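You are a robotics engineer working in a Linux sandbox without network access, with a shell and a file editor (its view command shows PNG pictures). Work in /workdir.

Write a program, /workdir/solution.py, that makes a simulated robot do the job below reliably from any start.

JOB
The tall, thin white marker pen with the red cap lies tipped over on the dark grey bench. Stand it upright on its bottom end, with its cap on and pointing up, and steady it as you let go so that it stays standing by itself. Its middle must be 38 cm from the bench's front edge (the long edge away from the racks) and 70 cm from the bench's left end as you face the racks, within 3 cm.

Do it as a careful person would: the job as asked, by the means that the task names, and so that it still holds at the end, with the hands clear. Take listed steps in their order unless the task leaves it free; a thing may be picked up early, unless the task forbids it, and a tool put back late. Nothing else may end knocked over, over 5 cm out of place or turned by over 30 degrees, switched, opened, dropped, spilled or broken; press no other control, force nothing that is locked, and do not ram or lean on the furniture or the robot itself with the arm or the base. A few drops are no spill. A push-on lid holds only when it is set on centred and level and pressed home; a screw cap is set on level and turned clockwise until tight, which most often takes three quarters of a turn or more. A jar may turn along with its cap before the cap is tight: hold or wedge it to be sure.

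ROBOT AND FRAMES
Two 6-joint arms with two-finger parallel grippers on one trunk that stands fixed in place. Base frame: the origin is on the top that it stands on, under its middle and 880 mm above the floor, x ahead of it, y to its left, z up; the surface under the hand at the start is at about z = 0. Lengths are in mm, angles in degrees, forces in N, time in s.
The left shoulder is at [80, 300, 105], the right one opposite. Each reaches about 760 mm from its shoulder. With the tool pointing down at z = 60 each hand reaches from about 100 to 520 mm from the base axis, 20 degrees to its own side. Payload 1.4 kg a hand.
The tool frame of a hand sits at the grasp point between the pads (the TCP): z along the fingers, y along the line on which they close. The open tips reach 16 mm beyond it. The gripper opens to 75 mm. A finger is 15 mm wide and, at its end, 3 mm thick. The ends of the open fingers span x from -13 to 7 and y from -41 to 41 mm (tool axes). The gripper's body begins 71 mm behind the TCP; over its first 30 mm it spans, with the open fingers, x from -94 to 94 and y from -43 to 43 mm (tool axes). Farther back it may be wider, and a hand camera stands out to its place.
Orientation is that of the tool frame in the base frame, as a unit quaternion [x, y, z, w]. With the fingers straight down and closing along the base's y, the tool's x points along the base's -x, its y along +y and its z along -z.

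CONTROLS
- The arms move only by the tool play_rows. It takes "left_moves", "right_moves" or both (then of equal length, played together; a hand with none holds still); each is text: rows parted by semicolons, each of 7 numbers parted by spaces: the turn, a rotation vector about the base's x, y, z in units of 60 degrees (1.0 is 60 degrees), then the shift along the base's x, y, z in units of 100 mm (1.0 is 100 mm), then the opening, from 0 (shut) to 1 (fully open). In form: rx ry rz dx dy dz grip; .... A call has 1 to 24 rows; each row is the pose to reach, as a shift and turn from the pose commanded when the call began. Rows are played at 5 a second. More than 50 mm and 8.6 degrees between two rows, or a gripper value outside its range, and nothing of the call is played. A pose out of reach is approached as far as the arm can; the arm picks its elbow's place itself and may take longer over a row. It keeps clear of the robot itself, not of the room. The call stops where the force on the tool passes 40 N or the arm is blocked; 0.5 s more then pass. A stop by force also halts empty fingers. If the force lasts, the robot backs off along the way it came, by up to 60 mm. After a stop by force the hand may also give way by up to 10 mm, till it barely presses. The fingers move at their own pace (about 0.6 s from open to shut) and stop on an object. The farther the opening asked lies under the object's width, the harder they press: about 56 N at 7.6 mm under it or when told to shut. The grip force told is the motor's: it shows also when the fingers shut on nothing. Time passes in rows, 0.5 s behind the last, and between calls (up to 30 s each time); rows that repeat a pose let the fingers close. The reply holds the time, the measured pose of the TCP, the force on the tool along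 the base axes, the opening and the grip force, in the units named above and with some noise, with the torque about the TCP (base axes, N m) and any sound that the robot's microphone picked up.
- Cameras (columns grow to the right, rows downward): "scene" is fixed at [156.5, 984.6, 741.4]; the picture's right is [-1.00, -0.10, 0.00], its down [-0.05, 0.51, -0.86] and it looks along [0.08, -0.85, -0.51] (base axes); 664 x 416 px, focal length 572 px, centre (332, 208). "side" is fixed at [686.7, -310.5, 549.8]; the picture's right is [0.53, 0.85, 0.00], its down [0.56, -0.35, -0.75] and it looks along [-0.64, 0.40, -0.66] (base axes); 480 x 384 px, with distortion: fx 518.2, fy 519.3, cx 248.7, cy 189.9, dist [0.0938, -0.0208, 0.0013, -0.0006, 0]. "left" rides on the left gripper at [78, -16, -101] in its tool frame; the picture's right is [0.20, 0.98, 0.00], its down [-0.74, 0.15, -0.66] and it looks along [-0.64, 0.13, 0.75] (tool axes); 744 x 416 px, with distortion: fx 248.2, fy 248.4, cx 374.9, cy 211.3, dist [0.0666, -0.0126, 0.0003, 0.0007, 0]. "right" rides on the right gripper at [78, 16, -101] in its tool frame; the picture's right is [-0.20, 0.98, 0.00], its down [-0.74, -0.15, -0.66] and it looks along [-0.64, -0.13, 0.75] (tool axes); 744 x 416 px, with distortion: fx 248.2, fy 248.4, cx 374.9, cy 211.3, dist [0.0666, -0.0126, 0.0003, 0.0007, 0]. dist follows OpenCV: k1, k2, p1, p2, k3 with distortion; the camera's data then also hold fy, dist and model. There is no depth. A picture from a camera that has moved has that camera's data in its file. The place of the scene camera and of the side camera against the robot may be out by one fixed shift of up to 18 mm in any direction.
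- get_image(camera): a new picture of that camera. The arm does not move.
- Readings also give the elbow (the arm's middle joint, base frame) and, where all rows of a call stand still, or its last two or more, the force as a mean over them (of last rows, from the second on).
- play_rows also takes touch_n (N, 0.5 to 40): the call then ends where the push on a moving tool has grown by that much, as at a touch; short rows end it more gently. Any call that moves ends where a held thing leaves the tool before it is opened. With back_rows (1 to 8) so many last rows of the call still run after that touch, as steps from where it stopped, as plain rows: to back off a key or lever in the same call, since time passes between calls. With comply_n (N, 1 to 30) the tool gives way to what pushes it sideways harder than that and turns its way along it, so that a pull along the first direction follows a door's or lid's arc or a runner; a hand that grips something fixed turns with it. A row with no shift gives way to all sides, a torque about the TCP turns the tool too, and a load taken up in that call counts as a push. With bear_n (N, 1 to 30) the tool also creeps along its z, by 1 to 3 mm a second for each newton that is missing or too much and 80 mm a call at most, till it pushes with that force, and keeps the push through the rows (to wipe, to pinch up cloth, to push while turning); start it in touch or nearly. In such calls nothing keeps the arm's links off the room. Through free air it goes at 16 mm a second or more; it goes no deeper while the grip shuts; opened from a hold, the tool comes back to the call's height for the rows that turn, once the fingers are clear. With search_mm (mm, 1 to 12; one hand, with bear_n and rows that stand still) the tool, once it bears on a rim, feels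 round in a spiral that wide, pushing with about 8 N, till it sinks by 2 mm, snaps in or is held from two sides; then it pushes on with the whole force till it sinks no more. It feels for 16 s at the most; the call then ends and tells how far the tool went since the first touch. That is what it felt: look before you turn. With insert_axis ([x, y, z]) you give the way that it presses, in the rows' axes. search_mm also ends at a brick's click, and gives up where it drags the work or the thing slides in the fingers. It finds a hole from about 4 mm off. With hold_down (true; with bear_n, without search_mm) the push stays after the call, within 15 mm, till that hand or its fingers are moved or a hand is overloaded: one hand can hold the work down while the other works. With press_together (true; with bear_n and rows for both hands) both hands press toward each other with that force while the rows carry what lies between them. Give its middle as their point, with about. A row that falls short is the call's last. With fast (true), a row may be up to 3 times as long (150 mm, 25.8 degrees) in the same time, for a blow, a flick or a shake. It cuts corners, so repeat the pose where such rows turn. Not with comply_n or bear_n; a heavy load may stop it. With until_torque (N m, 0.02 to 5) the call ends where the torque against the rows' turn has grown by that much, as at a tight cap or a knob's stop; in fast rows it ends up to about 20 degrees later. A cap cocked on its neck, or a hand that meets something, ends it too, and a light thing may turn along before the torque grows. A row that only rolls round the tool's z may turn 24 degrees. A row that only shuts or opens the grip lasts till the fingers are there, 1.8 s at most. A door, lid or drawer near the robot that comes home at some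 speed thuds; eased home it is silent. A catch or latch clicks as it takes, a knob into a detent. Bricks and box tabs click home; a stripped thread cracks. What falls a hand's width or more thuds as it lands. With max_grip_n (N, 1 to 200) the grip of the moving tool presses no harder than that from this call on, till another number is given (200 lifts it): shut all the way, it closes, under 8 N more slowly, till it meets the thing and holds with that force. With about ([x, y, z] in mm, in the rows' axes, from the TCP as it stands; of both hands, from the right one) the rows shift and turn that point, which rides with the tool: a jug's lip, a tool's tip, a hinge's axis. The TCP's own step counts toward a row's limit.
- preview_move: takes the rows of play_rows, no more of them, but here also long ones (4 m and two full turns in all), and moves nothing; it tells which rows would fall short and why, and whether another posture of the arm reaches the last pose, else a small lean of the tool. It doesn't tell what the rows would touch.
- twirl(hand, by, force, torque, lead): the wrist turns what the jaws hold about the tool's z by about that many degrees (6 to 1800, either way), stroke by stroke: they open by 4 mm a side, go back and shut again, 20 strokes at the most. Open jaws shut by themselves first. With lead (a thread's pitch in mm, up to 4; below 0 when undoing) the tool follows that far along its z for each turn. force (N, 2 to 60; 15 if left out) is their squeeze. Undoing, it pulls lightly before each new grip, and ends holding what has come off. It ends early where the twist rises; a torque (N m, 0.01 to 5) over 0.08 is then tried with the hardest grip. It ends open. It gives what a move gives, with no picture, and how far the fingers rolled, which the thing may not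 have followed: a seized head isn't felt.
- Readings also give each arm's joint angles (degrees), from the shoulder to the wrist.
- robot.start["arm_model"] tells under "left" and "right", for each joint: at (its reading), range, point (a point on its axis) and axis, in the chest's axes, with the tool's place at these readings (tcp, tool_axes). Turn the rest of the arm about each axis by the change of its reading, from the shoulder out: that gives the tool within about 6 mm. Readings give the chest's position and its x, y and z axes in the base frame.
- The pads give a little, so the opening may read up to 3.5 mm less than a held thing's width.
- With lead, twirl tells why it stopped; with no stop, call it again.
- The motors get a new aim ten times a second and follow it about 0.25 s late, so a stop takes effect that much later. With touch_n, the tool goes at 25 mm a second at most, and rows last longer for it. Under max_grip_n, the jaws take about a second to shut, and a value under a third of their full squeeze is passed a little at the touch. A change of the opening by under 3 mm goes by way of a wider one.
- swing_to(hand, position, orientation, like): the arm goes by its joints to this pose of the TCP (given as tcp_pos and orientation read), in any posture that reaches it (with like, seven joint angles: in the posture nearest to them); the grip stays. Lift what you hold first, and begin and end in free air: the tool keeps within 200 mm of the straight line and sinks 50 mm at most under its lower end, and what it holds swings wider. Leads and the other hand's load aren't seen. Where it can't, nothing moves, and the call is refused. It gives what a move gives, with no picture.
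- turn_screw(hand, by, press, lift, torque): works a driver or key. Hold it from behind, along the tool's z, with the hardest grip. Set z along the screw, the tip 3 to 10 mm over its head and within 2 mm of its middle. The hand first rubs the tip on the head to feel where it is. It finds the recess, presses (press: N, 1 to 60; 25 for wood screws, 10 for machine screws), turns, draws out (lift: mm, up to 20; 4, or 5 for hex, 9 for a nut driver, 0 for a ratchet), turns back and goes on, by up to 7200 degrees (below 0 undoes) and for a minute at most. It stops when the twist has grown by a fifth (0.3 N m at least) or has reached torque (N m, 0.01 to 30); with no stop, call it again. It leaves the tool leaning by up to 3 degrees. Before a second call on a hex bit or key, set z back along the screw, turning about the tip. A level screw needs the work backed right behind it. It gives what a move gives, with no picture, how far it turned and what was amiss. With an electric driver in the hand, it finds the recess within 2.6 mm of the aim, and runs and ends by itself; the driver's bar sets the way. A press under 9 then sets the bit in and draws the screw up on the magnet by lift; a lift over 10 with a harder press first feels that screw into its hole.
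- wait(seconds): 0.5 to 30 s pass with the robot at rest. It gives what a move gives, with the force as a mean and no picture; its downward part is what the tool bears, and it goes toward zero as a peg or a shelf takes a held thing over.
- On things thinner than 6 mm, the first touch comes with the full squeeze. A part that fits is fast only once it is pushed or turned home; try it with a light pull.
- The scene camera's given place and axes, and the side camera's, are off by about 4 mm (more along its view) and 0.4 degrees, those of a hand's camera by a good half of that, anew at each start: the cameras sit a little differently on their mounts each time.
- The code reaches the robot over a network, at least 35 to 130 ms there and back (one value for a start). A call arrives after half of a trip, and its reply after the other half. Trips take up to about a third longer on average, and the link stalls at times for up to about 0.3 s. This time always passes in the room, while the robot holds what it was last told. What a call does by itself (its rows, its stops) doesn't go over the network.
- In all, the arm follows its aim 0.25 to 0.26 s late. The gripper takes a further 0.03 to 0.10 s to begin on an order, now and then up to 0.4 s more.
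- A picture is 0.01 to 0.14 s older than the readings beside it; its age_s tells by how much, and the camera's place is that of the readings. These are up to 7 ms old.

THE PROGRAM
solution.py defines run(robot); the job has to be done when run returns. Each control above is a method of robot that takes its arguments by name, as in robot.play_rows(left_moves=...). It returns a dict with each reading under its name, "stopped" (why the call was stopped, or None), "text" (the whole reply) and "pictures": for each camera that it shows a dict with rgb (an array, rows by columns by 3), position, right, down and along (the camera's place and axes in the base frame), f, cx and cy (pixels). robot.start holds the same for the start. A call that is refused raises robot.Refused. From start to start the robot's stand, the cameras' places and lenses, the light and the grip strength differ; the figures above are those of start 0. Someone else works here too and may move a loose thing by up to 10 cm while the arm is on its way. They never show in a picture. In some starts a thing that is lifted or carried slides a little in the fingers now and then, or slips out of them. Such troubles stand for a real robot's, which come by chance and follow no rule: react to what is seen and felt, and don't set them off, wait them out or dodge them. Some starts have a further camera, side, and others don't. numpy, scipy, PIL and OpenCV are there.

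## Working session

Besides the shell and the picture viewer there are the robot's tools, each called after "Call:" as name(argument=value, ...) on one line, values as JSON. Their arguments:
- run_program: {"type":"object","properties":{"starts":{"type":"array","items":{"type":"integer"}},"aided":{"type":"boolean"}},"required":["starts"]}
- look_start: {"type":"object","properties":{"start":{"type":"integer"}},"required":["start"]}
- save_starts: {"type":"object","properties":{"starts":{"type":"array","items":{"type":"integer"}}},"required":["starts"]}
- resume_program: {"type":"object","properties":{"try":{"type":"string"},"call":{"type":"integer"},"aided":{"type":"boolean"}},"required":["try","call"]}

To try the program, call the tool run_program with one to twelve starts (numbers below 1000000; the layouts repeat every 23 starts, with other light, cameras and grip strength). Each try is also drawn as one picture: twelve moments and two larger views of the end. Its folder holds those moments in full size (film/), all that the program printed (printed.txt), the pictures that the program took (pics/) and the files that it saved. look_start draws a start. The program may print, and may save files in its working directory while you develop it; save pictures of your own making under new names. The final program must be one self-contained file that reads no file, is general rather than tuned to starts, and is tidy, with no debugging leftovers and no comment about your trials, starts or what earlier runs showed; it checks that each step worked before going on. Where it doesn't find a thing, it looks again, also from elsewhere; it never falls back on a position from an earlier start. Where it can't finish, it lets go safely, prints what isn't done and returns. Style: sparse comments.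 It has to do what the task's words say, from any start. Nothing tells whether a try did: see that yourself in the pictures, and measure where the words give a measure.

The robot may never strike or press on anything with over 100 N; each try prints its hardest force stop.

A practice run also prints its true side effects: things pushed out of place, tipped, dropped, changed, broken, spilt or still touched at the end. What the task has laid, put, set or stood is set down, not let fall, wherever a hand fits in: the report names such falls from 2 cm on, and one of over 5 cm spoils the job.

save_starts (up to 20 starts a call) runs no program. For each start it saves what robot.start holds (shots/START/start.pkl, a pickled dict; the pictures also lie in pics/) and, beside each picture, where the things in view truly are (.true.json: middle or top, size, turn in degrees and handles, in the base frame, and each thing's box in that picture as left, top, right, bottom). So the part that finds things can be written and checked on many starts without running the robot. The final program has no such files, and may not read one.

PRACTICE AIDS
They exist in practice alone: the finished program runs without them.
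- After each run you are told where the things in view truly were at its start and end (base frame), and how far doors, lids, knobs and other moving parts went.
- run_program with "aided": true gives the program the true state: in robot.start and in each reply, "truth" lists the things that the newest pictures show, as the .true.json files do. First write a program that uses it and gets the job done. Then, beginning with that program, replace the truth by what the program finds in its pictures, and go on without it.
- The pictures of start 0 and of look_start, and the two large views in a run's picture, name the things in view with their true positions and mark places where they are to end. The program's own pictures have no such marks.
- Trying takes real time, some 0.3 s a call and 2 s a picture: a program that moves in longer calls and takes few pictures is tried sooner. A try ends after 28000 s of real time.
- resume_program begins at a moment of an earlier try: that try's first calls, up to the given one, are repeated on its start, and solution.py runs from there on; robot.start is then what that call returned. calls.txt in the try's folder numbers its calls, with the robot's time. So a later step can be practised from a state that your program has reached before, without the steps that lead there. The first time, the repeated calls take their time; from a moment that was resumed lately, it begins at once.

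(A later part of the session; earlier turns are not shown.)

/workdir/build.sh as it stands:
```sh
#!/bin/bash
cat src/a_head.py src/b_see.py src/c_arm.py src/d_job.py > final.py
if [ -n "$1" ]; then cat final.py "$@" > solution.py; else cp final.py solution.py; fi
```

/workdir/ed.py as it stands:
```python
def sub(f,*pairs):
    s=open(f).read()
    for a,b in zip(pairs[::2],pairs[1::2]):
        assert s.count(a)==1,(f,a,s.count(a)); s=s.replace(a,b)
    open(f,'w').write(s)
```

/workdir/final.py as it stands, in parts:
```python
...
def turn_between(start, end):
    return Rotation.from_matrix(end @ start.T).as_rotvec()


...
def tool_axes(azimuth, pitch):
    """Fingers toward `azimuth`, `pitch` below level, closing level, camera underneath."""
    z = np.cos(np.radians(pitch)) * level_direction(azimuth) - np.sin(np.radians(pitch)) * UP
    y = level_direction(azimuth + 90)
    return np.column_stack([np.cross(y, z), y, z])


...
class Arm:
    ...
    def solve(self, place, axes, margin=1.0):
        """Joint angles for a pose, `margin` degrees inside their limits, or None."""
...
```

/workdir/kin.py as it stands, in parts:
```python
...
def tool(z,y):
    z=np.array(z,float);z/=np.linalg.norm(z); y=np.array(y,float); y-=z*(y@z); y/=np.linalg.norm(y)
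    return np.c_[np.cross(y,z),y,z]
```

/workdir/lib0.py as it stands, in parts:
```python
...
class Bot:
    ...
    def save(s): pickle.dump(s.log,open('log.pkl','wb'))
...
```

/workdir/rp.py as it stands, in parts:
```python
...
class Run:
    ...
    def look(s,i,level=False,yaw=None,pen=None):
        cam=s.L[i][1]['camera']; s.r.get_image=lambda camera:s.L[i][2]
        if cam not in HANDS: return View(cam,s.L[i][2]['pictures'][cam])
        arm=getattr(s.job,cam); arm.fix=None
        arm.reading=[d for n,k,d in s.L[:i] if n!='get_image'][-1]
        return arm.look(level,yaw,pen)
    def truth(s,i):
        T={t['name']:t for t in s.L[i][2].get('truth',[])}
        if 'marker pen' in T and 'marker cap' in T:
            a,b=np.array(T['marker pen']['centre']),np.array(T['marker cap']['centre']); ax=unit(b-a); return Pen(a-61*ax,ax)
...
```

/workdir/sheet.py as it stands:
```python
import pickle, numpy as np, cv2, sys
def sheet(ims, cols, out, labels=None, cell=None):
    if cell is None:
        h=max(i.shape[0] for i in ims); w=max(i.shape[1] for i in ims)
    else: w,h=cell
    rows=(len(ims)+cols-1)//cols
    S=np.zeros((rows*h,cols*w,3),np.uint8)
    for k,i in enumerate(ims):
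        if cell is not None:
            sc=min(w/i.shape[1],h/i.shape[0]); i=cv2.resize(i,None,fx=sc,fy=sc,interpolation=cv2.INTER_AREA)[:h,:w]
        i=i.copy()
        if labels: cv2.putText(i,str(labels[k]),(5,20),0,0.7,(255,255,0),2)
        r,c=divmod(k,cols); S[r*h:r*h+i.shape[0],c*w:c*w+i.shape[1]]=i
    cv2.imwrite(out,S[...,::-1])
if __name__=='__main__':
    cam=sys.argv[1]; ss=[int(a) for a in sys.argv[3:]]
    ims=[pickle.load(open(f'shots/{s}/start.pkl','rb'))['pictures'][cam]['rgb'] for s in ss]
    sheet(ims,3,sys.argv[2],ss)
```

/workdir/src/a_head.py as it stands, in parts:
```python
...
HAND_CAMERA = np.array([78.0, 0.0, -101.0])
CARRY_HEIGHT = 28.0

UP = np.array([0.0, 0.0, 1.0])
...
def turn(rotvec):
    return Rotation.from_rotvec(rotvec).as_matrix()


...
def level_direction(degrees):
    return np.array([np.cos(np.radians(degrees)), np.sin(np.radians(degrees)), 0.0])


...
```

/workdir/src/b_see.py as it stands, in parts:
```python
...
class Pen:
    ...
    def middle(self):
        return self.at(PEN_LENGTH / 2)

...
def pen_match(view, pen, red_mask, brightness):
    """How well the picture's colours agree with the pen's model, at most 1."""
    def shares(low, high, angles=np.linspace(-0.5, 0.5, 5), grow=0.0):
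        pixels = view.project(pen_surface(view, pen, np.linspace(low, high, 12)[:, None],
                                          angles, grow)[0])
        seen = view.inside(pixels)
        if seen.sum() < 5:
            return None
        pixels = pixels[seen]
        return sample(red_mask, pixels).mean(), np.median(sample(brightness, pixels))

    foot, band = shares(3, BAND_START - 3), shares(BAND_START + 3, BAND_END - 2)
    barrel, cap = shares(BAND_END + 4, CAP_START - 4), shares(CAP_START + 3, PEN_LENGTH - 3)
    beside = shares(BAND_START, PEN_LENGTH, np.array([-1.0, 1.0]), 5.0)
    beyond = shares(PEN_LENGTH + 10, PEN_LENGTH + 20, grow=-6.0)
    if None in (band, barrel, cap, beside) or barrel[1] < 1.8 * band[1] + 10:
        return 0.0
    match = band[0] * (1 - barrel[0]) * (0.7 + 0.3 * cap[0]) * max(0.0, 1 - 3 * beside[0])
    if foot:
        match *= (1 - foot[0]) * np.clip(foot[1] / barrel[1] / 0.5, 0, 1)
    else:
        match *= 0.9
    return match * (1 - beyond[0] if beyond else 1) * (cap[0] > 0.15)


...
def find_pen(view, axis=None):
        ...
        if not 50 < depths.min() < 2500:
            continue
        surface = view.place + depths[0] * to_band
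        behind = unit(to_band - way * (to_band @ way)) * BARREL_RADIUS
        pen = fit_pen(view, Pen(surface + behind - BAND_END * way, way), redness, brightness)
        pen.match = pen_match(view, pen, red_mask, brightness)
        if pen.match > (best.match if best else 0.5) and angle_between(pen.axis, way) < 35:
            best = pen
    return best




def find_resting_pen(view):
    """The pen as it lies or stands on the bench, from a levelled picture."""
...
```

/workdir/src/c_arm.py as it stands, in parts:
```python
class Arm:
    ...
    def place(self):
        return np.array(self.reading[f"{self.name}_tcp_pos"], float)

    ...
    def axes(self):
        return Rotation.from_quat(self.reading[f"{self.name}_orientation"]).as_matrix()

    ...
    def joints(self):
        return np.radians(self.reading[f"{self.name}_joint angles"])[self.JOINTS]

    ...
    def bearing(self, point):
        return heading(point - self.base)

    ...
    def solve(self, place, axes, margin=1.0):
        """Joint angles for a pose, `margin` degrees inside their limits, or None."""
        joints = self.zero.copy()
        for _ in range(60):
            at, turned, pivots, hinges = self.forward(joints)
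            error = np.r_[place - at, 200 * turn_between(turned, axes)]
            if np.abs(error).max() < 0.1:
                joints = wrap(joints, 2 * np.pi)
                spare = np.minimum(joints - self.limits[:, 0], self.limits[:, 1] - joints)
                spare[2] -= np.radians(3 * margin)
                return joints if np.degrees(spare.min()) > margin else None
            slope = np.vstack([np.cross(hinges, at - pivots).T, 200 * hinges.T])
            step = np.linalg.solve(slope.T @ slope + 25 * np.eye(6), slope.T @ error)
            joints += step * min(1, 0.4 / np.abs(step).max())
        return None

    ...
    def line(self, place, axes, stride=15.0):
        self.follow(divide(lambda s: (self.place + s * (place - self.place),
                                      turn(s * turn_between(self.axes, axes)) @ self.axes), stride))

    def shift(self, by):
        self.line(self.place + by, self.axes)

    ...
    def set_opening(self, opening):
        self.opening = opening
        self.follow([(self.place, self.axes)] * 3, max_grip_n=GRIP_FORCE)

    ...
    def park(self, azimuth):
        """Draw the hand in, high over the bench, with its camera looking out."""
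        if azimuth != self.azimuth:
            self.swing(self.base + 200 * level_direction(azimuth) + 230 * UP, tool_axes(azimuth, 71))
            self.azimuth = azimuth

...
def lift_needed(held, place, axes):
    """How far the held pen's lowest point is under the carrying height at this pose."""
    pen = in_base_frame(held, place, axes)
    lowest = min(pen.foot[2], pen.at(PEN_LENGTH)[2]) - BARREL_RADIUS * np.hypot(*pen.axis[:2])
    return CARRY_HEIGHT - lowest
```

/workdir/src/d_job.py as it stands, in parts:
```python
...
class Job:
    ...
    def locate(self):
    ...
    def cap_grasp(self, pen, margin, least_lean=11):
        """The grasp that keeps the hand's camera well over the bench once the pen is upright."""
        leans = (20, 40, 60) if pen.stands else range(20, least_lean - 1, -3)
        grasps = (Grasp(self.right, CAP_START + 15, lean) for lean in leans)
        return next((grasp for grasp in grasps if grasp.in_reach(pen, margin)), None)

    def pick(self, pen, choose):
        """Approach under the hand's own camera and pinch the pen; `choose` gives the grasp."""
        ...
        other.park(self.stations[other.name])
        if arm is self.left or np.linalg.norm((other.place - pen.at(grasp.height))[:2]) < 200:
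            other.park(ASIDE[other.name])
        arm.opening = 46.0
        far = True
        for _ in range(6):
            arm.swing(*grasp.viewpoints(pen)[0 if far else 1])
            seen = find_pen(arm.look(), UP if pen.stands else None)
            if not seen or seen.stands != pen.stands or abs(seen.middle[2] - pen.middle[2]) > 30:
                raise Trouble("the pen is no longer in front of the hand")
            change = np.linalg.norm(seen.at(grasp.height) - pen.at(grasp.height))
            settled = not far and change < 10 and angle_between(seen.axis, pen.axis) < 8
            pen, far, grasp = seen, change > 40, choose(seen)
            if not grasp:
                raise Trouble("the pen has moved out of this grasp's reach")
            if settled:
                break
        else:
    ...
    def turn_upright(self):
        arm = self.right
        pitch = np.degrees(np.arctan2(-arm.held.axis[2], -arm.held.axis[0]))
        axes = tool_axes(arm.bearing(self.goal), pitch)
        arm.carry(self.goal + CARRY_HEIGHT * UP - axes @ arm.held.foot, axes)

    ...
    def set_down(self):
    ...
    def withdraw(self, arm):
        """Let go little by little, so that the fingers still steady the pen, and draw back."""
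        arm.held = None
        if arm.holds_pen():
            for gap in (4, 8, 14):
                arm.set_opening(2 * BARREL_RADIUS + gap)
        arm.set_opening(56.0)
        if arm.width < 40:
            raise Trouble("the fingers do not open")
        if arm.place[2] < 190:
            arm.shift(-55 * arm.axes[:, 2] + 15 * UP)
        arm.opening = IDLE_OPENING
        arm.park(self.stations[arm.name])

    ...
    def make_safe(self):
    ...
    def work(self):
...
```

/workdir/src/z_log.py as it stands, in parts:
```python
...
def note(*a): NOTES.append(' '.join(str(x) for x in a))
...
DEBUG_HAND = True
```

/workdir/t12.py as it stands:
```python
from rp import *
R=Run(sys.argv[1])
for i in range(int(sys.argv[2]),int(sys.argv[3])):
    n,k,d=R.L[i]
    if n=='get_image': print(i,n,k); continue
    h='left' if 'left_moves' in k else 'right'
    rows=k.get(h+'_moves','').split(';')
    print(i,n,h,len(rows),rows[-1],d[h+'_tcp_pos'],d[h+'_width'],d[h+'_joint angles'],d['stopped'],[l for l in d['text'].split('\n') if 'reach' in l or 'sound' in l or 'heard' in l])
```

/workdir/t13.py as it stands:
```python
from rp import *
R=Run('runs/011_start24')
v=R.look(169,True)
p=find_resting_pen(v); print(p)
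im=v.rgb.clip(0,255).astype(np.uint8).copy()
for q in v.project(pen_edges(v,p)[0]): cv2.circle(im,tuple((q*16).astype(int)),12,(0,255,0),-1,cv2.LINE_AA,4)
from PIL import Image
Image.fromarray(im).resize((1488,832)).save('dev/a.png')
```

View /workdir/dev/a.png

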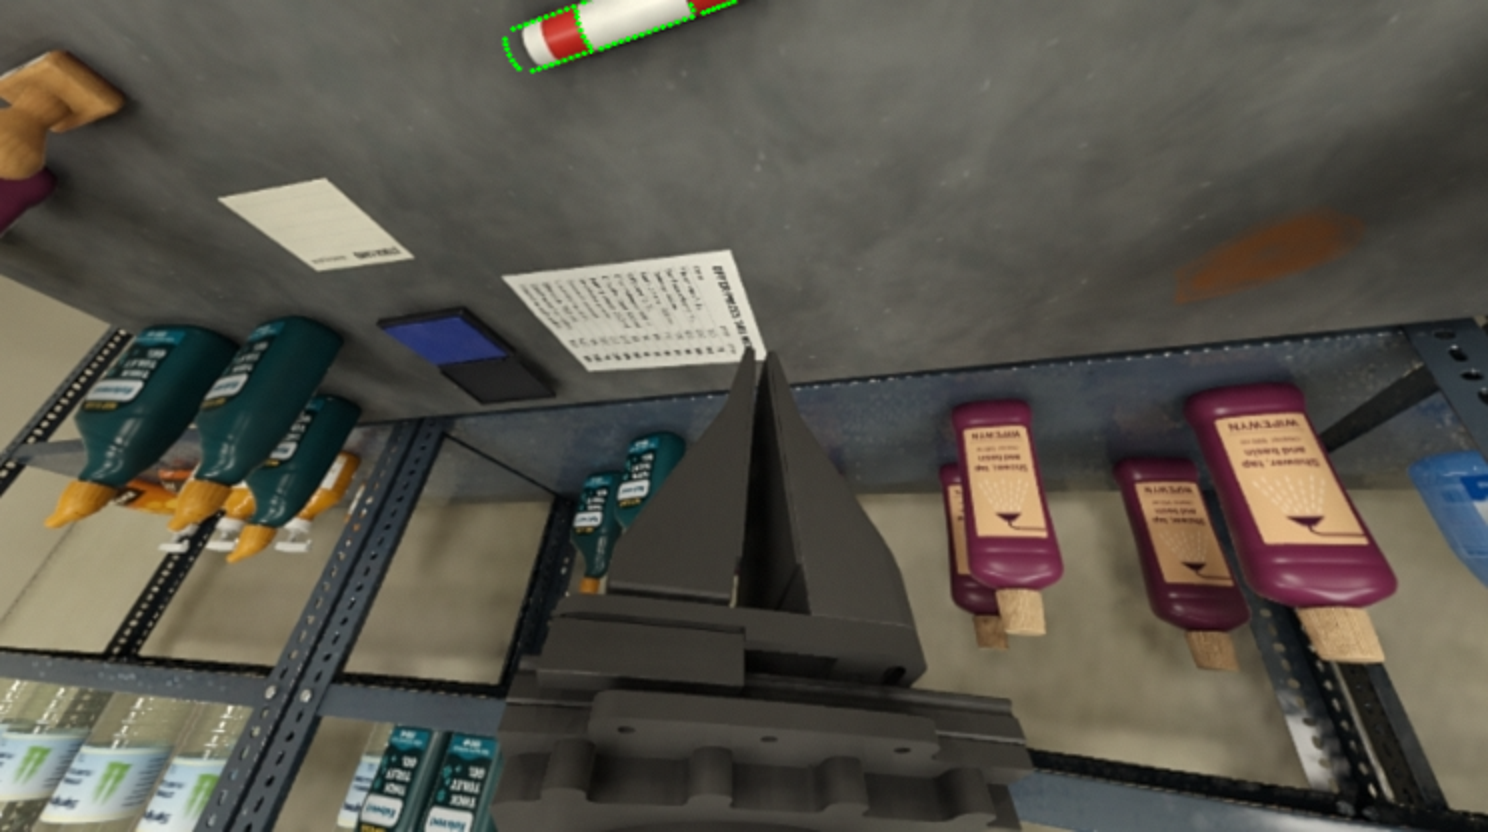

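```bash
cd /workdir; cat > p1.py <<'E'
from ed import sub
sub('src/b_see.py',"        match *= 0.9\n","        match *= 0.9 * cap[0]\n",
 "    return best\n\n\n\n\ndef find_resting_pen","    return best\n\n\ndef find_resting_pen")
sub('src/a_head.py',"CARRY_HEIGHT = 28.0\n","CARRY_HEIGHT, WRIST_SAG = 28.0, 7.0\n")
sub('src/c_arm.py',"    return CARRY_HEIGHT - lowest\n","    return CARRY_HEIGHT + WRIST_SAG * pen.axis[2] - lowest\n")
sub('src/d_job.py',"""            if not seen or seen.stands != pen.stands or abs(seen.middle[2] - pen.middle[2]) > 30:
""","""            slack = 50 if pen.stands else 35
            if not seen or seen.stands != pen.stands or abs(seen.middle[2] - pen.middle[2]) > slack:
""",
"""        if arm.place[2] < 190:
            arm.shift(-55 * arm.axes[:, 2] + 15 * UP)
""","""        if arm.place[2] < 190:
            with suppress(Trouble):  # a leaning wrist may reach its limit part of the way
                arm.shift(-55 * arm.axes[:, 2] + 15 * UP)
""")
E
python p1.py
cat > src/z_scatter.py <<'E'

def scatter(robot):
    job = Job(robot); rng = np.random.default_rng(int(abs(robot.start['right_joint angles'][1] * 1000 + robot.start['pictures']['scene']['f'] * 77)))
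    job.work(); job.find_goal = lambda: None
    for mode in MODES:
        try:
            pen = job.locate(); arm = job.right
            job.pick(pen, lambda seen: job.cap_grasp(seen, 3.5, 5))
            off = np.r_[rng.uniform(-60, 30, 2), 0]; way = rng.uniform(-180, 180)
            if mode == 'left':
                off = np.array([220, 170, 0]) - job.goal; way = rng.uniform(60, 120)
            note('SCATTER', mode, off, round(way))
            if mode == 'stand':
                goal = job.goal; job.goal = goal + off
                try: job.set_down()
                finally: job.goal = goal
                job.withdraw(arm)
            else:
                if mode == 'left':
                    job.left.park(50); goal = job.goal; job.goal = goal + off
                    try: job.turn_upright()
                    finally: job.goal = goal
                    off = -12 * UP
                R = turn(np.radians(13) * np.cross(UP, level_direction(way)))
                arm.line(arm.place + off, R @ arm.axes); arm.held = None; arm.set_opening(70); robot.wait(seconds=1.5); job.withdraw(arm)
        except Trouble as t:
            note('SCATTER TROUBLE', t); job.make_safe()
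        job.work()
MODES = ['stand', 'drop', 'left', 'stand']; DEBUG_HAND = False
def _run(robot):
    try: scatter(robot)
    except Trouble as t: print('NOT DONE', t)
E
./build.sh src/z_log.py src/z_scatter.py; python -c "import solution"; python t13.py 2>&1 | tail -3
```

```text
    to_camera = view.place - pen.foot
                             ^^^^^^^^
AttributeError: 'NoneType' object has no attribute 'foot'
```

Call:
run_program(starts=[15,16,17], aided=true)

```text
start 15: the program ran to its end; ended at 513 s after 415 calls; force stops 0; side effects: none; picture: runs/012_start15/film.png
truly, at the start (base frame, mm): marker pen middle [281.0, -41.0, 9.0], turned -90.0 degrees; pricing bench top [227.0, 60.0, 0.0], turned -90.0 degrees; marker cap middle [333.0, -41.0, 9.0], turned -90.0 degrees; stock card middle [300.0, -250.0, 0.0], turned -93.0 degrees; rubber stamp middle [180.0, -290.0, 39.0], turned -90.0 degrees; surface cleaner bottle middle [350.0, 535.0, 131.0], turned -96.0 degrees; bathroom cleaner bottle middle [674.0, 278.0, 115.0], turned -90.0 degrees; price list middle [455.0, -40.0, 0.0]; ink pad middle [434.0, -260.0, 6.0], turned -90.0 degrees; bottle cap middle [351.0, 545.0, 251.0], turned -96.0 degrees; bottle cap middle [674.0, 278.0, 217.0], turned -90.0 degrees; bottle cap middle [200.0, -430.0, 217.0], turned -97.0 degrees; bathroom cleaner bottle middle [200.0, -430.0, 115.0], turned -97.0 degrees; bottle cap middle [399.0, -412.0, 197.0], turned -85.0 degrees; sponge middle [190.0, 540.0, 16.0]; ink pad lid middle [509.0, -260.0, 12.0], turned to 175.0 degrees (shut 0.0, open 175.0)
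truly, at the end (base frame, mm): marker pen middle [257.0, 65.0, 61.0], turned 78.0 degrees; pricing bench top [227.0, 60.0, 0.0], turned -90.0 degrees; bottle cap middle [351.0, 545.0, 251.0], turned -96.0 degrees; rubber stamp middle [180.0, -290.0, 39.0], turned -90.0 degrees; surface cleaner bottle middle [350.0, 535.0, 131.0], turned -96.0 degrees; stock card middle [300.0, -250.0, 0.0], turned -93.0 degrees; bottle cap middle [200.0, -430.0, 217.0], turned -97.0 degrees; marker cap middle [257.0, 65.0, 113.0], turned 78.0 degrees; bathroom cleaner bottle middle [200.0, -430.0, 115.0], turned -97.0 degrees; sponge middle [190.0, 540.0, 16.0]; bottle cap middle [399.0, -412.0, 197.0], turned -85.0 degrees; ink pad middle [434.0, -260.0, 6.0], turned -90.0 degrees; toilet cleaner bottle middle [400.0, -422.0, 94.0], turned -85.0 degrees; price list middle [455.0, -41.0, 0.0]; spray bottle middle [190.0, 685.0, 135.0], turned -90.0 degrees; bottle cap middle [363.0, 699.0, 249.0], turned -82.0 degrees
truly, parts that move: ink pad lid turns from 0 (shut) to 175 (open) degrees: 175 at the start, 175 to 175 on the way, 175 at the end; pen drawer slides from 0 (shut) to 320 (open) mm: 0 at the start, 0 to 0 on the way, 0 at the end; spray bottle trigger turns from 0 (shut) to 20 (open) degrees: -0 at the start, -0 to -0 on the way, -0 at the end
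The pen stands upright, about 6 mm from its place.
The pen stands upright, about 8 mm from its place.
The pen stands upright, about 7 mm from its place.
Trying again: the pen is no longer in front of the hand.
The pen stands upright, about 7 mm from its place.
The pen stands upright, about 7 mm from its place.

start 16: the program ran to its end; ended at 510 s after 403 calls; force stops 0; side effects: none; picture: runs/012_start16/film.png
truly, at the start (base frame, mm): marker pen middle [281.0, -41.0, 9.0], turned -90.0 degrees; pricing bench top [227.0, 60.0, 0.0], turned -90.0 degrees; marker cap middle [333.0, -41.0, 9.0], turned -90.0 degrees; stock card middle [300.0, -250.0, 0.0], turned -93.0 degrees; surface cleaner bottle middle [350.0, 535.0, 131.0], turned -96.0 degrees; rubber stamp middle [180.0, -290.0, 39.0], turned -90.0 degrees; price list middle [455.0, -40.0, 0.0]; bathroom cleaner bottle middle [674.0, 278.0, 115.0], turned -90.0 degrees; bottle cap middle [351.0, 545.0, 251.0], turned -96.0 degrees; bottle cap middle [674.0, 278.0, 217.0], turned -90.0 degrees; ink pad middle [434.0, -260.0, 6.0], turned -90.0 degrees; bottle cap middle [200.0, -430.0, 217.0], turned -97.0 degrees; bathroom cleaner bottle middle [200.0, -430.0, 115.0], turned -97.0 degrees; bottle cap middle [399.0, -412.0, 197.0], turned -85.0 degrees; sponge middle [190.0, 540.0, 16.0]; ink pad lid middle [509.0, -260.0, 12.0], turned to 175.0 degrees (shut 0.0, open 175.0)
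truly, at the end (base frame, mm): marker pen middle [250.0, 52.0, 61.0], turned 89.0 degrees; pricing bench top [227.0, 60.0, 0.0], turned -90.0 degrees; bottle cap middle [351.0, 545.0, 251.0], turned -96.0 degrees; surface cleaner bottle middle [350.0, 535.0, 131.0], turned -96.0 degrees; rubber stamp middle [180.0, -290.0, 39.0], turned -90.0 degrees; marker cap middle [250.0, 52.0, 113.0], turned 89.0 degrees; stock card middle [300.0, -250.0, 0.0], turned -93.0 degrees; bottle cap middle [200.0, -430.0, 217.0], turned -97.0 degrees; sponge middle [190.0, 540.0, 16.0]; bathroom cleaner bottle middle [200.0, -430.0, 115.0], turned -97.0 degrees; bottle cap middle [399.0, -412.0, 197.0], turned -85.0 degrees; ink pad middle [434.0, -260.0, 6.0], turned -90.0 degrees; spray bottle middle [190.0, 685.0, 135.0], turned -90.0 degrees; toilet cleaner bottle middle [400.0, -422.0, 94.0], turned -85.0 degrees; price list middle [455.0, -40.0, 0.0]; bottle cap middle [363.0, 699.0, 249.0], turned -82.0 degrees
truly, parts that move: ink pad lid turns from 0 (shut) to 175 (open) degrees: 175 at the start, 175 to 175 on the way, 175 at the end; pen drawer slides from 0 (shut) to 320 (open) mm: 0 at the start, 0 to 0 on the way, 0 at the end; brush drawer slides from 0 (shut) to 320 (open) mm: 0 at the start, 0 to 0 on the way, 0 at the end; spray bottle trigger turns from 0 (shut) to 20 (open) degrees: -0 at the start, -0 to -0 on the way, -0 at the end; card drawer slides from 0 (shut) to 320 (open) mm: 0 at the start, 0 to 0 on the way, 0 at the end
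The pen stands upright, about 4 mm from its place.
The pen stands upright, about 9 mm from its place.
The pen stands upright, about 5 mm from its place.
The pen stands upright, about 5 mm from its place.
The pen stands upright, about 7 mm from its place.

start 17: the program ran to its end; ended at 669 s after 470 calls; force stops 0; side effects: none; picture: runs/012_start17/film.png
truly, at the start (base frame, mm): marker pen middle [281.0, -41.0, 9.0], turned -90.0 degrees; pricing bench top [227.0, 60.0, 0.0], turned -90.0 degrees; marker cap middle [333.0, -41.0, 9.0], turned -90.0 degrees; stock card middle [300.0, -250.0, 0.0], turned -93.0 degrees; rubber stamp middle [180.0, -290.0, 39.0], turned -90.0 degrees; price list middle [455.0, -40.0, 0.0]; ink pad middle [434.0, -260.0, 6.0], turned -90.0 degrees; bathroom cleaner bottle middle [200.0, -430.0, 115.0], turned -97.0 degrees; bottle cap middle [399.0, -412.0, 197.0], turned -85.0 degrees; ink pad lid middle [509.0, -260.0, 12.0], turned to 175.0 degrees (shut 0.0, open 175.0); toilet cleaner bottle middle [400.0, -422.0, 94.0], turned -85.0 degrees; surface cleaner bottle middle [350.0, 535.0, 131.0], turned -96.0 degrees
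truly, at the end (base frame, mm): marker pen middle [257.0, 51.0, 61.0], turned -29.0 degrees; pricing bench top [227.0, 60.0, 0.0], turned -90.0 degrees; bottle cap middle [351.0, 545.0, 251.0], turned -96.0 degrees; surface cleaner bottle middle [350.0, 535.0, 131.0], turned -96.0 degrees; rubber stamp middle [180.0, -290.0, 39.0], turned -90.0 degrees; marker cap middle [257.0, 51.0, 113.0], turned -29.0 degrees; stock card middle [300.0, -250.0, 0.0], turned -93.0 degrees; bottle cap middle [200.0, -430.0, 217.0], turned -97.0 degrees; sponge middle [190.0, 540.0, 16.0]; bathroom cleaner bottle middle [200.0, -430.0, 115.0], turned -97.0 degrees; bottle cap middle [399.0, -412.0, 197.0], turned -85.0 degrees; ink pad middle [434.0, -260.0, 6.0], turned -90.0 degrees; spray bottle middle [190.0, 685.0, 135.0], turned -90.0 degrees; price list middle [455.0, -40.0, 0.0]; toilet cleaner bottle middle [400.0, -422.0, 94.0], turned -85.0 degrees; floor cleaner bottle middle [365.0, 685.0, 131.0], turned -82.0 degrees
truly, parts that move: ink pad lid turns from 0 (shut) to 175 (open) degrees: 175 at the start, 175 to 175 on the way, 175 at the end; spray bottle trigger turns from 0 (shut) to 20 (open) degrees: -0 at the start, -0 to -0 on the way, -0 at the end
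Looking again: the left hand can't reach where it has to go.
The pen stands upright, about 6 mm from its place.
The pen stands upright, about 9 mm from its place.
The pen stands upright, about 5 mm from its place.
The pen stands upright, about 5 mm from its place.
Trying again: the pen is not seen in the hand.
Trying again: stopped in row 4 (right hand): the held thing left the tool; the commanded pose is now the measured one.
The pen stands upright, about 6 mm from its place.
```

```bash
cd /workdir; for s in 15 16 17; do echo == $s; grep -n -B4 -A6 TROUBLE runs/012_start$s/notes.txt | cut -c1-190; grep -E "SCATTER|move_into" runs/012_start$s/notes.txt; done; head -3 runs/012_start17/notes.txt; python t12.py runs/012_start17 1 14
```

```text
== 15
87-286 move_into_reach 
88-287   see left None
89-287 locate foot [133.5  12.7   8.9] ax [57.3  1.8 -0. ] m 0.95 TRUE foot [153.   42.8   9. ] ax [57.3  1.1  0. ] tilt 90 low -2.0
90-290   see right None
91:290 pick TROUBLE the pen is no longer in front of the hand
92-295   see left None
93-295 locate foot [130.7  44.5   8.9] ax [57.3  1.  -0. ] m 0.98 TRUE foot [153.   42.8   9. ] ax [57.3  1.1  0. ] tilt 90 low -2.0
94-298   see right foot [150.7  63.7  10.2] ax [57.1  0.8  4.7] m 1.00
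95-300   see right foot [147.9  59.4   5.7] ax [57.1  1.3  4.7] m 1.00
96-312 feel 29.6 [-0.7 -3.1 -1.7 -0.8 -1.5 -1.  -0.3 -0.4 -0.4  0.9]
97-314 pick [('foot [95.6 -0.  42.3] ax [-53.6  -0.  -20.3] m 0.00', 17.2)]
SCATTER stand [15.2  9.2  0. ] -22
SCATTER drop [ 11.4 -43.8   0. ] -16
186 move_into_reach 
SCATTER left [ -4.5 101.3  -0. ] 118
286 move_into_reach 
SCATTER stand [ 10.3 -24.5   0. ] -33
== 16
SCATTER stand [25.9 28.3  0. ] 146
SCATTER drop [-22.9 -33.8   0. ] 22
179 move_into_reach 
SCATTER left [-32.4 111.8   0. ] 87
283 move_into_reach 
SCATTER stand [ -9.7 -55.4   0. ] 65
== 17
100-352 pick [('foot [84.2 -0.  70.2] ax [-44.   -0.  -36.7] m 0.00', 17.4)]
101-353 turn_upright [258.2  57.3 144.1]
102-355   see left None
103-356   see left None
104:356 held_pen TROUBLE the pen is not seen in the hand
105-363 feel 22.2 [-0.2 -0.1 -0.2  0.4]
106-370   see left None
107-370 locate foot [175.1  32.    8.9] ax [ 54.5 -17.8  -0. ] m 1.00 TRUE foot [167.   26.9   9. ] ax [ 54.5 -17.8   0. ] tilt 90 low 0.0
108-373   see right foot [166.3  27.4   7.7] ax [ 54.1 -19.    0.3] m 1.00
109-375   see right foot [165.4  28.1   9.3] ax [ 54.1 -18.9  -0.1] m 1.00
110-385 feel 25.9 [-1.7 -0.7 -0.9 -1.3 -0.3 -0.2 -0.3  0.6]
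111:387 pick TROUBLE stopped in row 4 (right hand): the held thing left the tool; the commanded pose is now the measured one
112-392   see left None
113-392 locate foot [175.6  30.4   8.9] ax [ 54.7 -17.   -0. ] m 0.99 TRUE foot [169.   26.9   9. ] ax [ 54.5 -17.8   0. ] tilt 90 low 0.0
114-395   see right foot [167.7  26.3   7.6] ax [ 54.3 -18.3   0.3] m 1.00
115-397   see right foot [169.9  26.3   7.8] ax [ 54.2 -18.6   0.1] m 1.00
116-404 feel 19.8 [-1.1 -0.2 -0.3 -0.2  0.5]
117-406 pick [('foot [66.9  0.  10.9] ax [-57.3  -0.   -0.3] m 0.00', 17.2)]
SCATTER stand [25.9 28.3  0. ] 146
SCATTER drop [-22.9 -33.8   0. ] 22
166 move_into_reach 
SCATTER left [-39.1 112.3  -0. ] 87
267 move_into_reach 
SCATTER stand [ -9.7 -55.4   0. ] 65
425 move_into_reach 
8 find_goal [259.1  57.7   0. ] yaw -3.8
10   see left None
10 locate foot [227.2 -36.1   8.9] ax [57.3 -0.3 -0. ] m 0.99 TRUE foot [220. -41.   9.] ax [57.3  0.   0. ] tilt 90 low -2.0
1 play_rows right 8  0.1199 -0.3020 0.7363 -0.4859 -0.5098 0.5220 0.0533 [200.3, -158.9, 229.8] 4.2 [44.8, -17.8, 0.0, 94.4, 84.7, 89.7, 0.3] None []
2 play_rows left 14  -0.2307 -0.2594 -1.3960 -1.6955 -0.1372 0.5189 0.0533 [75.5, 102.0, 229.9] 3.1 [85.4, -17.8, 0.0, 94.4, 84.8, 90.0, 0.7] None []
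3 get_image {'camera': 'left'}
4 play_rows left 24  0.0037 -0.0095 2.7375 0.2132 3.9433 0.0007 0.0533 [98.5, 493.8, 230.0] 3.1 [-78.6, -18.7, 0.0, 95.0, 84.3, 90.5, 1.0] None []
5 play_rows left 4  0.0007 0.0004 0.3421 -0.7155 0.0053 0.0003 0.0533 [26.2, 492.6, 230.2] 3.1 [-99.5, -19.0, 0.0, 95.2, 84.5, 90.5, 0.3] None []
6 get_image {'camera': 'left'}
7 play_rows left 4  -0.0053 -0.0073 -0.3338 0.6855 0.0421 -0.0021 0.0533 [93.9, 498.5, 229.8] 3.1 [-80.4, -17.7, 0.0, 94.4, 84.2, 89.8, -0.4] None []
8 get_image {'camera': 'left'}
9 play_rows left 17  0.0027 -0.0002 -1.8754 1.3464 -3.0632 0.0023 0.0533 [230.7, 193.5, 230.3] 3.1 [31.7, -17.7, 0.0, 94.3, 84.3, 89.3, -1.5] None []
10 get_image {'camera': 'left'}
11 play_rows right 8  -0.1252 0.2916 -0.7408 0.7935 1.2256 -1.3340 0.6133 [279.1, -36.3, 97.8] 46.3 [45.3, 22.5, 0.0, 83.8, 73.7, 90.5, 44.7] None []
12 get_image {'camera': 'right'}
13 play_rows right 4  0.0088 0.2489 -0.0470 0.1646 -0.0661 -0.4899 0.6133 [298.3, -42.7, 47.5] 46.3 [38.3, 36.0, 0.0, 78.6, 76.1, 81.0, 40.4] None []
```

```bash
cd /workdir; awk '$1>=335 && $1<=372' runs/012_start17/notes.txt | cut -c1-200; python t12.py runs/012_start17 345 368; cat > t13.py <<'E'
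from rp import *
R=Run('runs/012_start17')
a=R.job.left; print(np.degrees(a.limits), np.degrees(a.zero))
for az in (100,110,115,120,125,130,140):
    j=a.solve(a.base + 200 * level_direction(az) + 230 * UP, tool_axes(az, 71),-50); print(az, None if j is None else np.degrees(j))
ims=[R.look(i).rgb for i in (355,354)]
R2=Run('runs/012_start15')
ims+=[R2.look(i).rgb for i in (287,290)]
for i in (287,295):
    v=R2.look(i,True,-4.4); print(np.degrees(turn_between(np.eye(3),R2.job.left.fix)), find_resting_pen(v), R2.truth(i))
from PIL import Image
Image.fromarray(np.vstack([np.hstack(ims[:2]),np.hstack(ims[2:])]).astype(np.uint8)).save('dev/a.png')
print(R.truth(355))
E
python t13.py
```

```text
335 feel 114.0 [-2.2 -2.7 -1.9 -1.  -0.1  0.1  0.5]
337 held_pen foot [249.9   3.5   4.9] ax [ 0.1 -0.5 57.3] m 0.00 tilt 0.5 fix True TRUE foot [247.2  -7.    0. ] ax [-1.1  0.  57.3] tilt 0 low 0.0
344 locate foot [252.6  -2.    0. ] ax [ 0.   0.  57.3] m 0.96 TRUE foot [246.  -7.   0.] ax [ 0.   0.  57.3] tilt 0 low 0.0
347   see right foot [244.8  -5.1  -3. ] ax [ 1.7 -1.  57.3] m 0.69
349   see right foot [245.6  -5.4  -2.1] ax [ 1.  -1.6 57.3] m 0.73
352 pick [('foot [84.2 -0.  70.2] ax [-44.   -0.  -36.7] m 0.00', 17.4)]
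353 turn_upright [258.2  57.3 144.1]
355   see left None
356   see left None
356 held_pen TROUBLE the pen is not seen in the hand
363 feel 22.2 [-0.2 -0.1 -0.2  0.4]
370   see left None
370 locate foot [175.1  32.    8.9] ax [ 54.5 -17.8  -0. ] m 1.00 TRUE foot [167.   26.9   9. ] ax [ 54.5 -17.8   0. ] tilt 90 low 0.0
345 play_rows left 8  0.0074 0.0007 0.8050 0.2429 1.5886 -0.0120 0.0533 [252.7, 352.2, 228.4] 4.9 [-14.9, -17.8, 0.0, 94.7, 84.4, 90.4, 0.4] None []
346 play_rows right 7  0.4003 -0.3272 0.1849 0.0464 0.8401 -1.2228 0.6133 [203.8, -74.7, 105.3] 45.7 [57.6, -36.7, 0.0, 145.4, 22.0, 90.4, 0.9] None []
347 get_image {'camera': 'right'}
348 play_rows right 3  0.0214 0.0179 0.0204 0.1931 0.2797 -0.0188 0.6133 [225.1, -49.3, 102.5] 45.7 [55.1, -27.8, 0.0, 142.6, 15.2, 87.1, -0.4] None []
349 get_image {'camera': 'right'}
350 play_rows right 7  0.0129 -0.0048 0.0043 0.2128 0.3923 0.0176 0.6133 [245.7, -9.4, 105.5] 45.7 [56.1, -16.9, 0.0, 135.9, 10.2, 87.2, -0.1] None []
351 play_rows right 3  0.0000 0.0000 0.0000 0.0000 0.0000 0.0000 0.0000 [247.1, -8.2, 107.5] 17.4 [56.0, -16.7, 0.0, 135.4, 10.3, 87.1, -0.1] None []
352 play_rows right 4  0.0000 0.0000 0.0000 0.0000 0.0000 0.2200 0.0000 [247.1, -8.2, 128.5] 17.4 [55.9, -17.8, 0.0, 131.3, 15.6, 87.0, -0.2] None []
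353 play_rows right 7  -0.0261 -0.0181 0.0413 0.1198 0.6590 0.1610 0.0000 [258.2, 57.3, 144.1] 17.4 [61.0, -3.7, 0.0, 115.8, 17.8, 90.0, 0.4] None []
354 play_rows left 8  -0.0055 -0.0063 -0.8018 -0.2416 -1.6002 0.0163 0.0533 [227.9, 192.2, 230.4] 4.9 [32.7, -17.9, 0.0, 94.3, 84.6, 89.8, -0.5] None []
355 get_image {'camera': 'left'}
356 get_image {'camera': 'left'}
357 play_rows right 24  -0.4365 1.1245 -0.6916 0.0284 -0.5468 -0.6914 0.0000 [263.0, 3.1, 76.3] 17.4 [42.1, 33.0, 0.0, 79.6, 73.6, 66.9, 35.4] None []
358 play_rows right 9  -0.1941 0.3653 -0.3086 0.0891 -0.1064 -0.3808 0.0000 [271.1, -8.2, 36.4] 17.4 [35.8, 47.5, 0.0, 74.5, 83.3, 59.1, 47.1] None []
359 play_rows right 4  -0.0003 0.0125 -0.0092 -0.0115 0.0018 -0.1752 0.0000 [269.2, -7.9, 22.2] 17.4 [35.8, 48.9, 0.0, 76.0, 81.1, 58.6, 47.6] None []
360 play_rows right 2  0.0000 0.0000 0.0000 0.0000 0.0000 -0.0150 0.0000 [268.9, -7.8, 22.0] 17.4 [35.9, 48.8, 0.0, 76.1, 81.0, 58.5, 47.6] None []
361 play_rows right 2  0.0000 0.0000 0.0000 0.0000 0.0000 -0.0150 0.0000 [268.8, -7.8, 21.9] 17.4 [35.9, 48.8, 0.0, 76.1, 81.0, 58.5, 47.7] None []
362 play_rows right 2  0.0000 0.0000 0.0000 0.0000 0.0000 -0.0150 0.0000 [269.2, -8.1, 21.7] 17.4 [35.8, 48.9, 0.0, 76.1, 80.9, 58.5, 47.6] None []
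363 play_rows right 2  0.0000 0.0000 0.0000 0.0000 0.0000 0.0300 0.0000 [269.5, -8.0, 22.1] 17.4 [35.8, 48.9, 0.0, 76.1, 81.0, 58.4, 47.6] None []
364 play_rows right 3  0.0000 0.0000 0.0000 0.0000 0.0000 0.0000 0.2907 [269.7, -6.7, 22.6] 22.1 [35.7, 49.1, 0.0, 75.6, 81.3, 58.1, 47.5] None []
365 play_rows right 3  0.0000 0.0000 0.0000 0.0000 0.0000 0.0000 0.3440 [270.0, -6.0, 22.9] 26.0 [35.8, 49.1, 0.0, 75.6, 81.1, 57.9, 47.5] None []
366 play_rows right 3  0.0000 0.0000 0.0000 0.0000 0.0000 0.0000 0.4240 [270.4, -5.4, 23.1] 31.6 [35.7, 49.2, 0.0, 75.5, 81.2, 57.7, 47.5] None []
367 play_rows right 3  0.0000 0.0000 0.0000 0.0000 0.0000 0.0000 0.7467 [270.5, -3.5, 23.9] 55.2 [35.8, 48.9, 0.0, 75.6, 80.7, 57.3, 47.4] None []
[[-148.  173.]
 [ -88.  118.]
 [   2.  175.]
 [ -88.   88.]
 [   2.  178.]
 [-118.  118.]] [38.68  6.27 85.84 87.74 89.78 38.34]
100 [-99.99 -17.88  94.45  84.42  90.01   0.01]
110 [-109.99  -17.88   94.45   84.42   90.01    0.01]
115 [-114.99  -17.88   94.46   84.42   90.01    0.01]
120 [-119.99  -17.87   94.45   84.43   90.01    0.01]
125 None
130 None
140 NoneTraceback (most recent call last):
  File "/workdir/t13.py", line 6, in <module>
    ims=[R.look(i).rgb for i in (355,354)]
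         ~~~~~~^^^
  File "/workdir/rp.py", line 12, in look
    cam=s.L[i][1]['camera']; s.r.get_image=lambda camera:s.L[i][2]
        ~~~~~~~~~^^^^^^^^^^
KeyError: 'camera'
```

View /workdir/dev/a.png

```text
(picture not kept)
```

```bash
cd /workdir; cat > p1.py <<'E'
from ed import sub
sub('src/c_arm.py',"""        joints = self.zero.copy()
""","""        joints = self.zero.copy()
        joints[0] += self.hinges[0, 2] * np.radians(self.bearing(place) - self.bearing(self.tool[0]))
""")
E
python p1.py; ./build.sh src/z_log.py src/z_scatter.py; sed -i 's/(355,354)/(355,349)/' t13.py; python t13.py
```

```text
[[-148.  173.]
 [ -88.  118.]
 [   2.  175.]
 [ -88.   88.]
 [   2.  178.]
 [-118.  118.]] [38.68  6.27 85.84 87.74 89.78 38.34]
100 [-99.99 -17.88  94.45  84.42  90.01   0.02]
110 [-109.99  -17.88   94.45   84.42   90.01    0.02]
115 [-114.99  -17.88   94.45   84.42   90.01    0.02]
120 [-119.99  -17.88   94.45   84.42   90.01    0.02]
125 [-124.99  -17.88   94.45   84.42   90.01    0.02]
130 [-129.99  -17.88   94.45   84.42   90.01    0.02]
140 [-139.99  -17.88   94.45   84.42   90.01    0.02]
[ 1.03  4.4  -4.39] Pen(foot=array([133.59,  12.61,   8.9 ]), axis=array([ 1.  ,  0.03, -0.  ]), match=np.float64(0.9507181581799615)) Pen(foot=array([153.01,  42.83,   9.  ]), axis=array([1.  , 0.02, 0.  ]), match=0.0)
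[ 4.36  4.05 -4.32] Pen(foot=array([130.74,  44.55,   8.9 ]), axis=array([ 1.  ,  0.02, -0.  ]), match=np.float64(0.9844298039964839)) Pen(foot=array([153.01,  42.83,   9.  ]), axis=array([1.  , 0.02, 0.  ]), match=0.0)
Pen(foot=array([258.17,  56.83,  35.02]), axis=array([-0.02,  0.02,  1.  ]), match=0.0)
```

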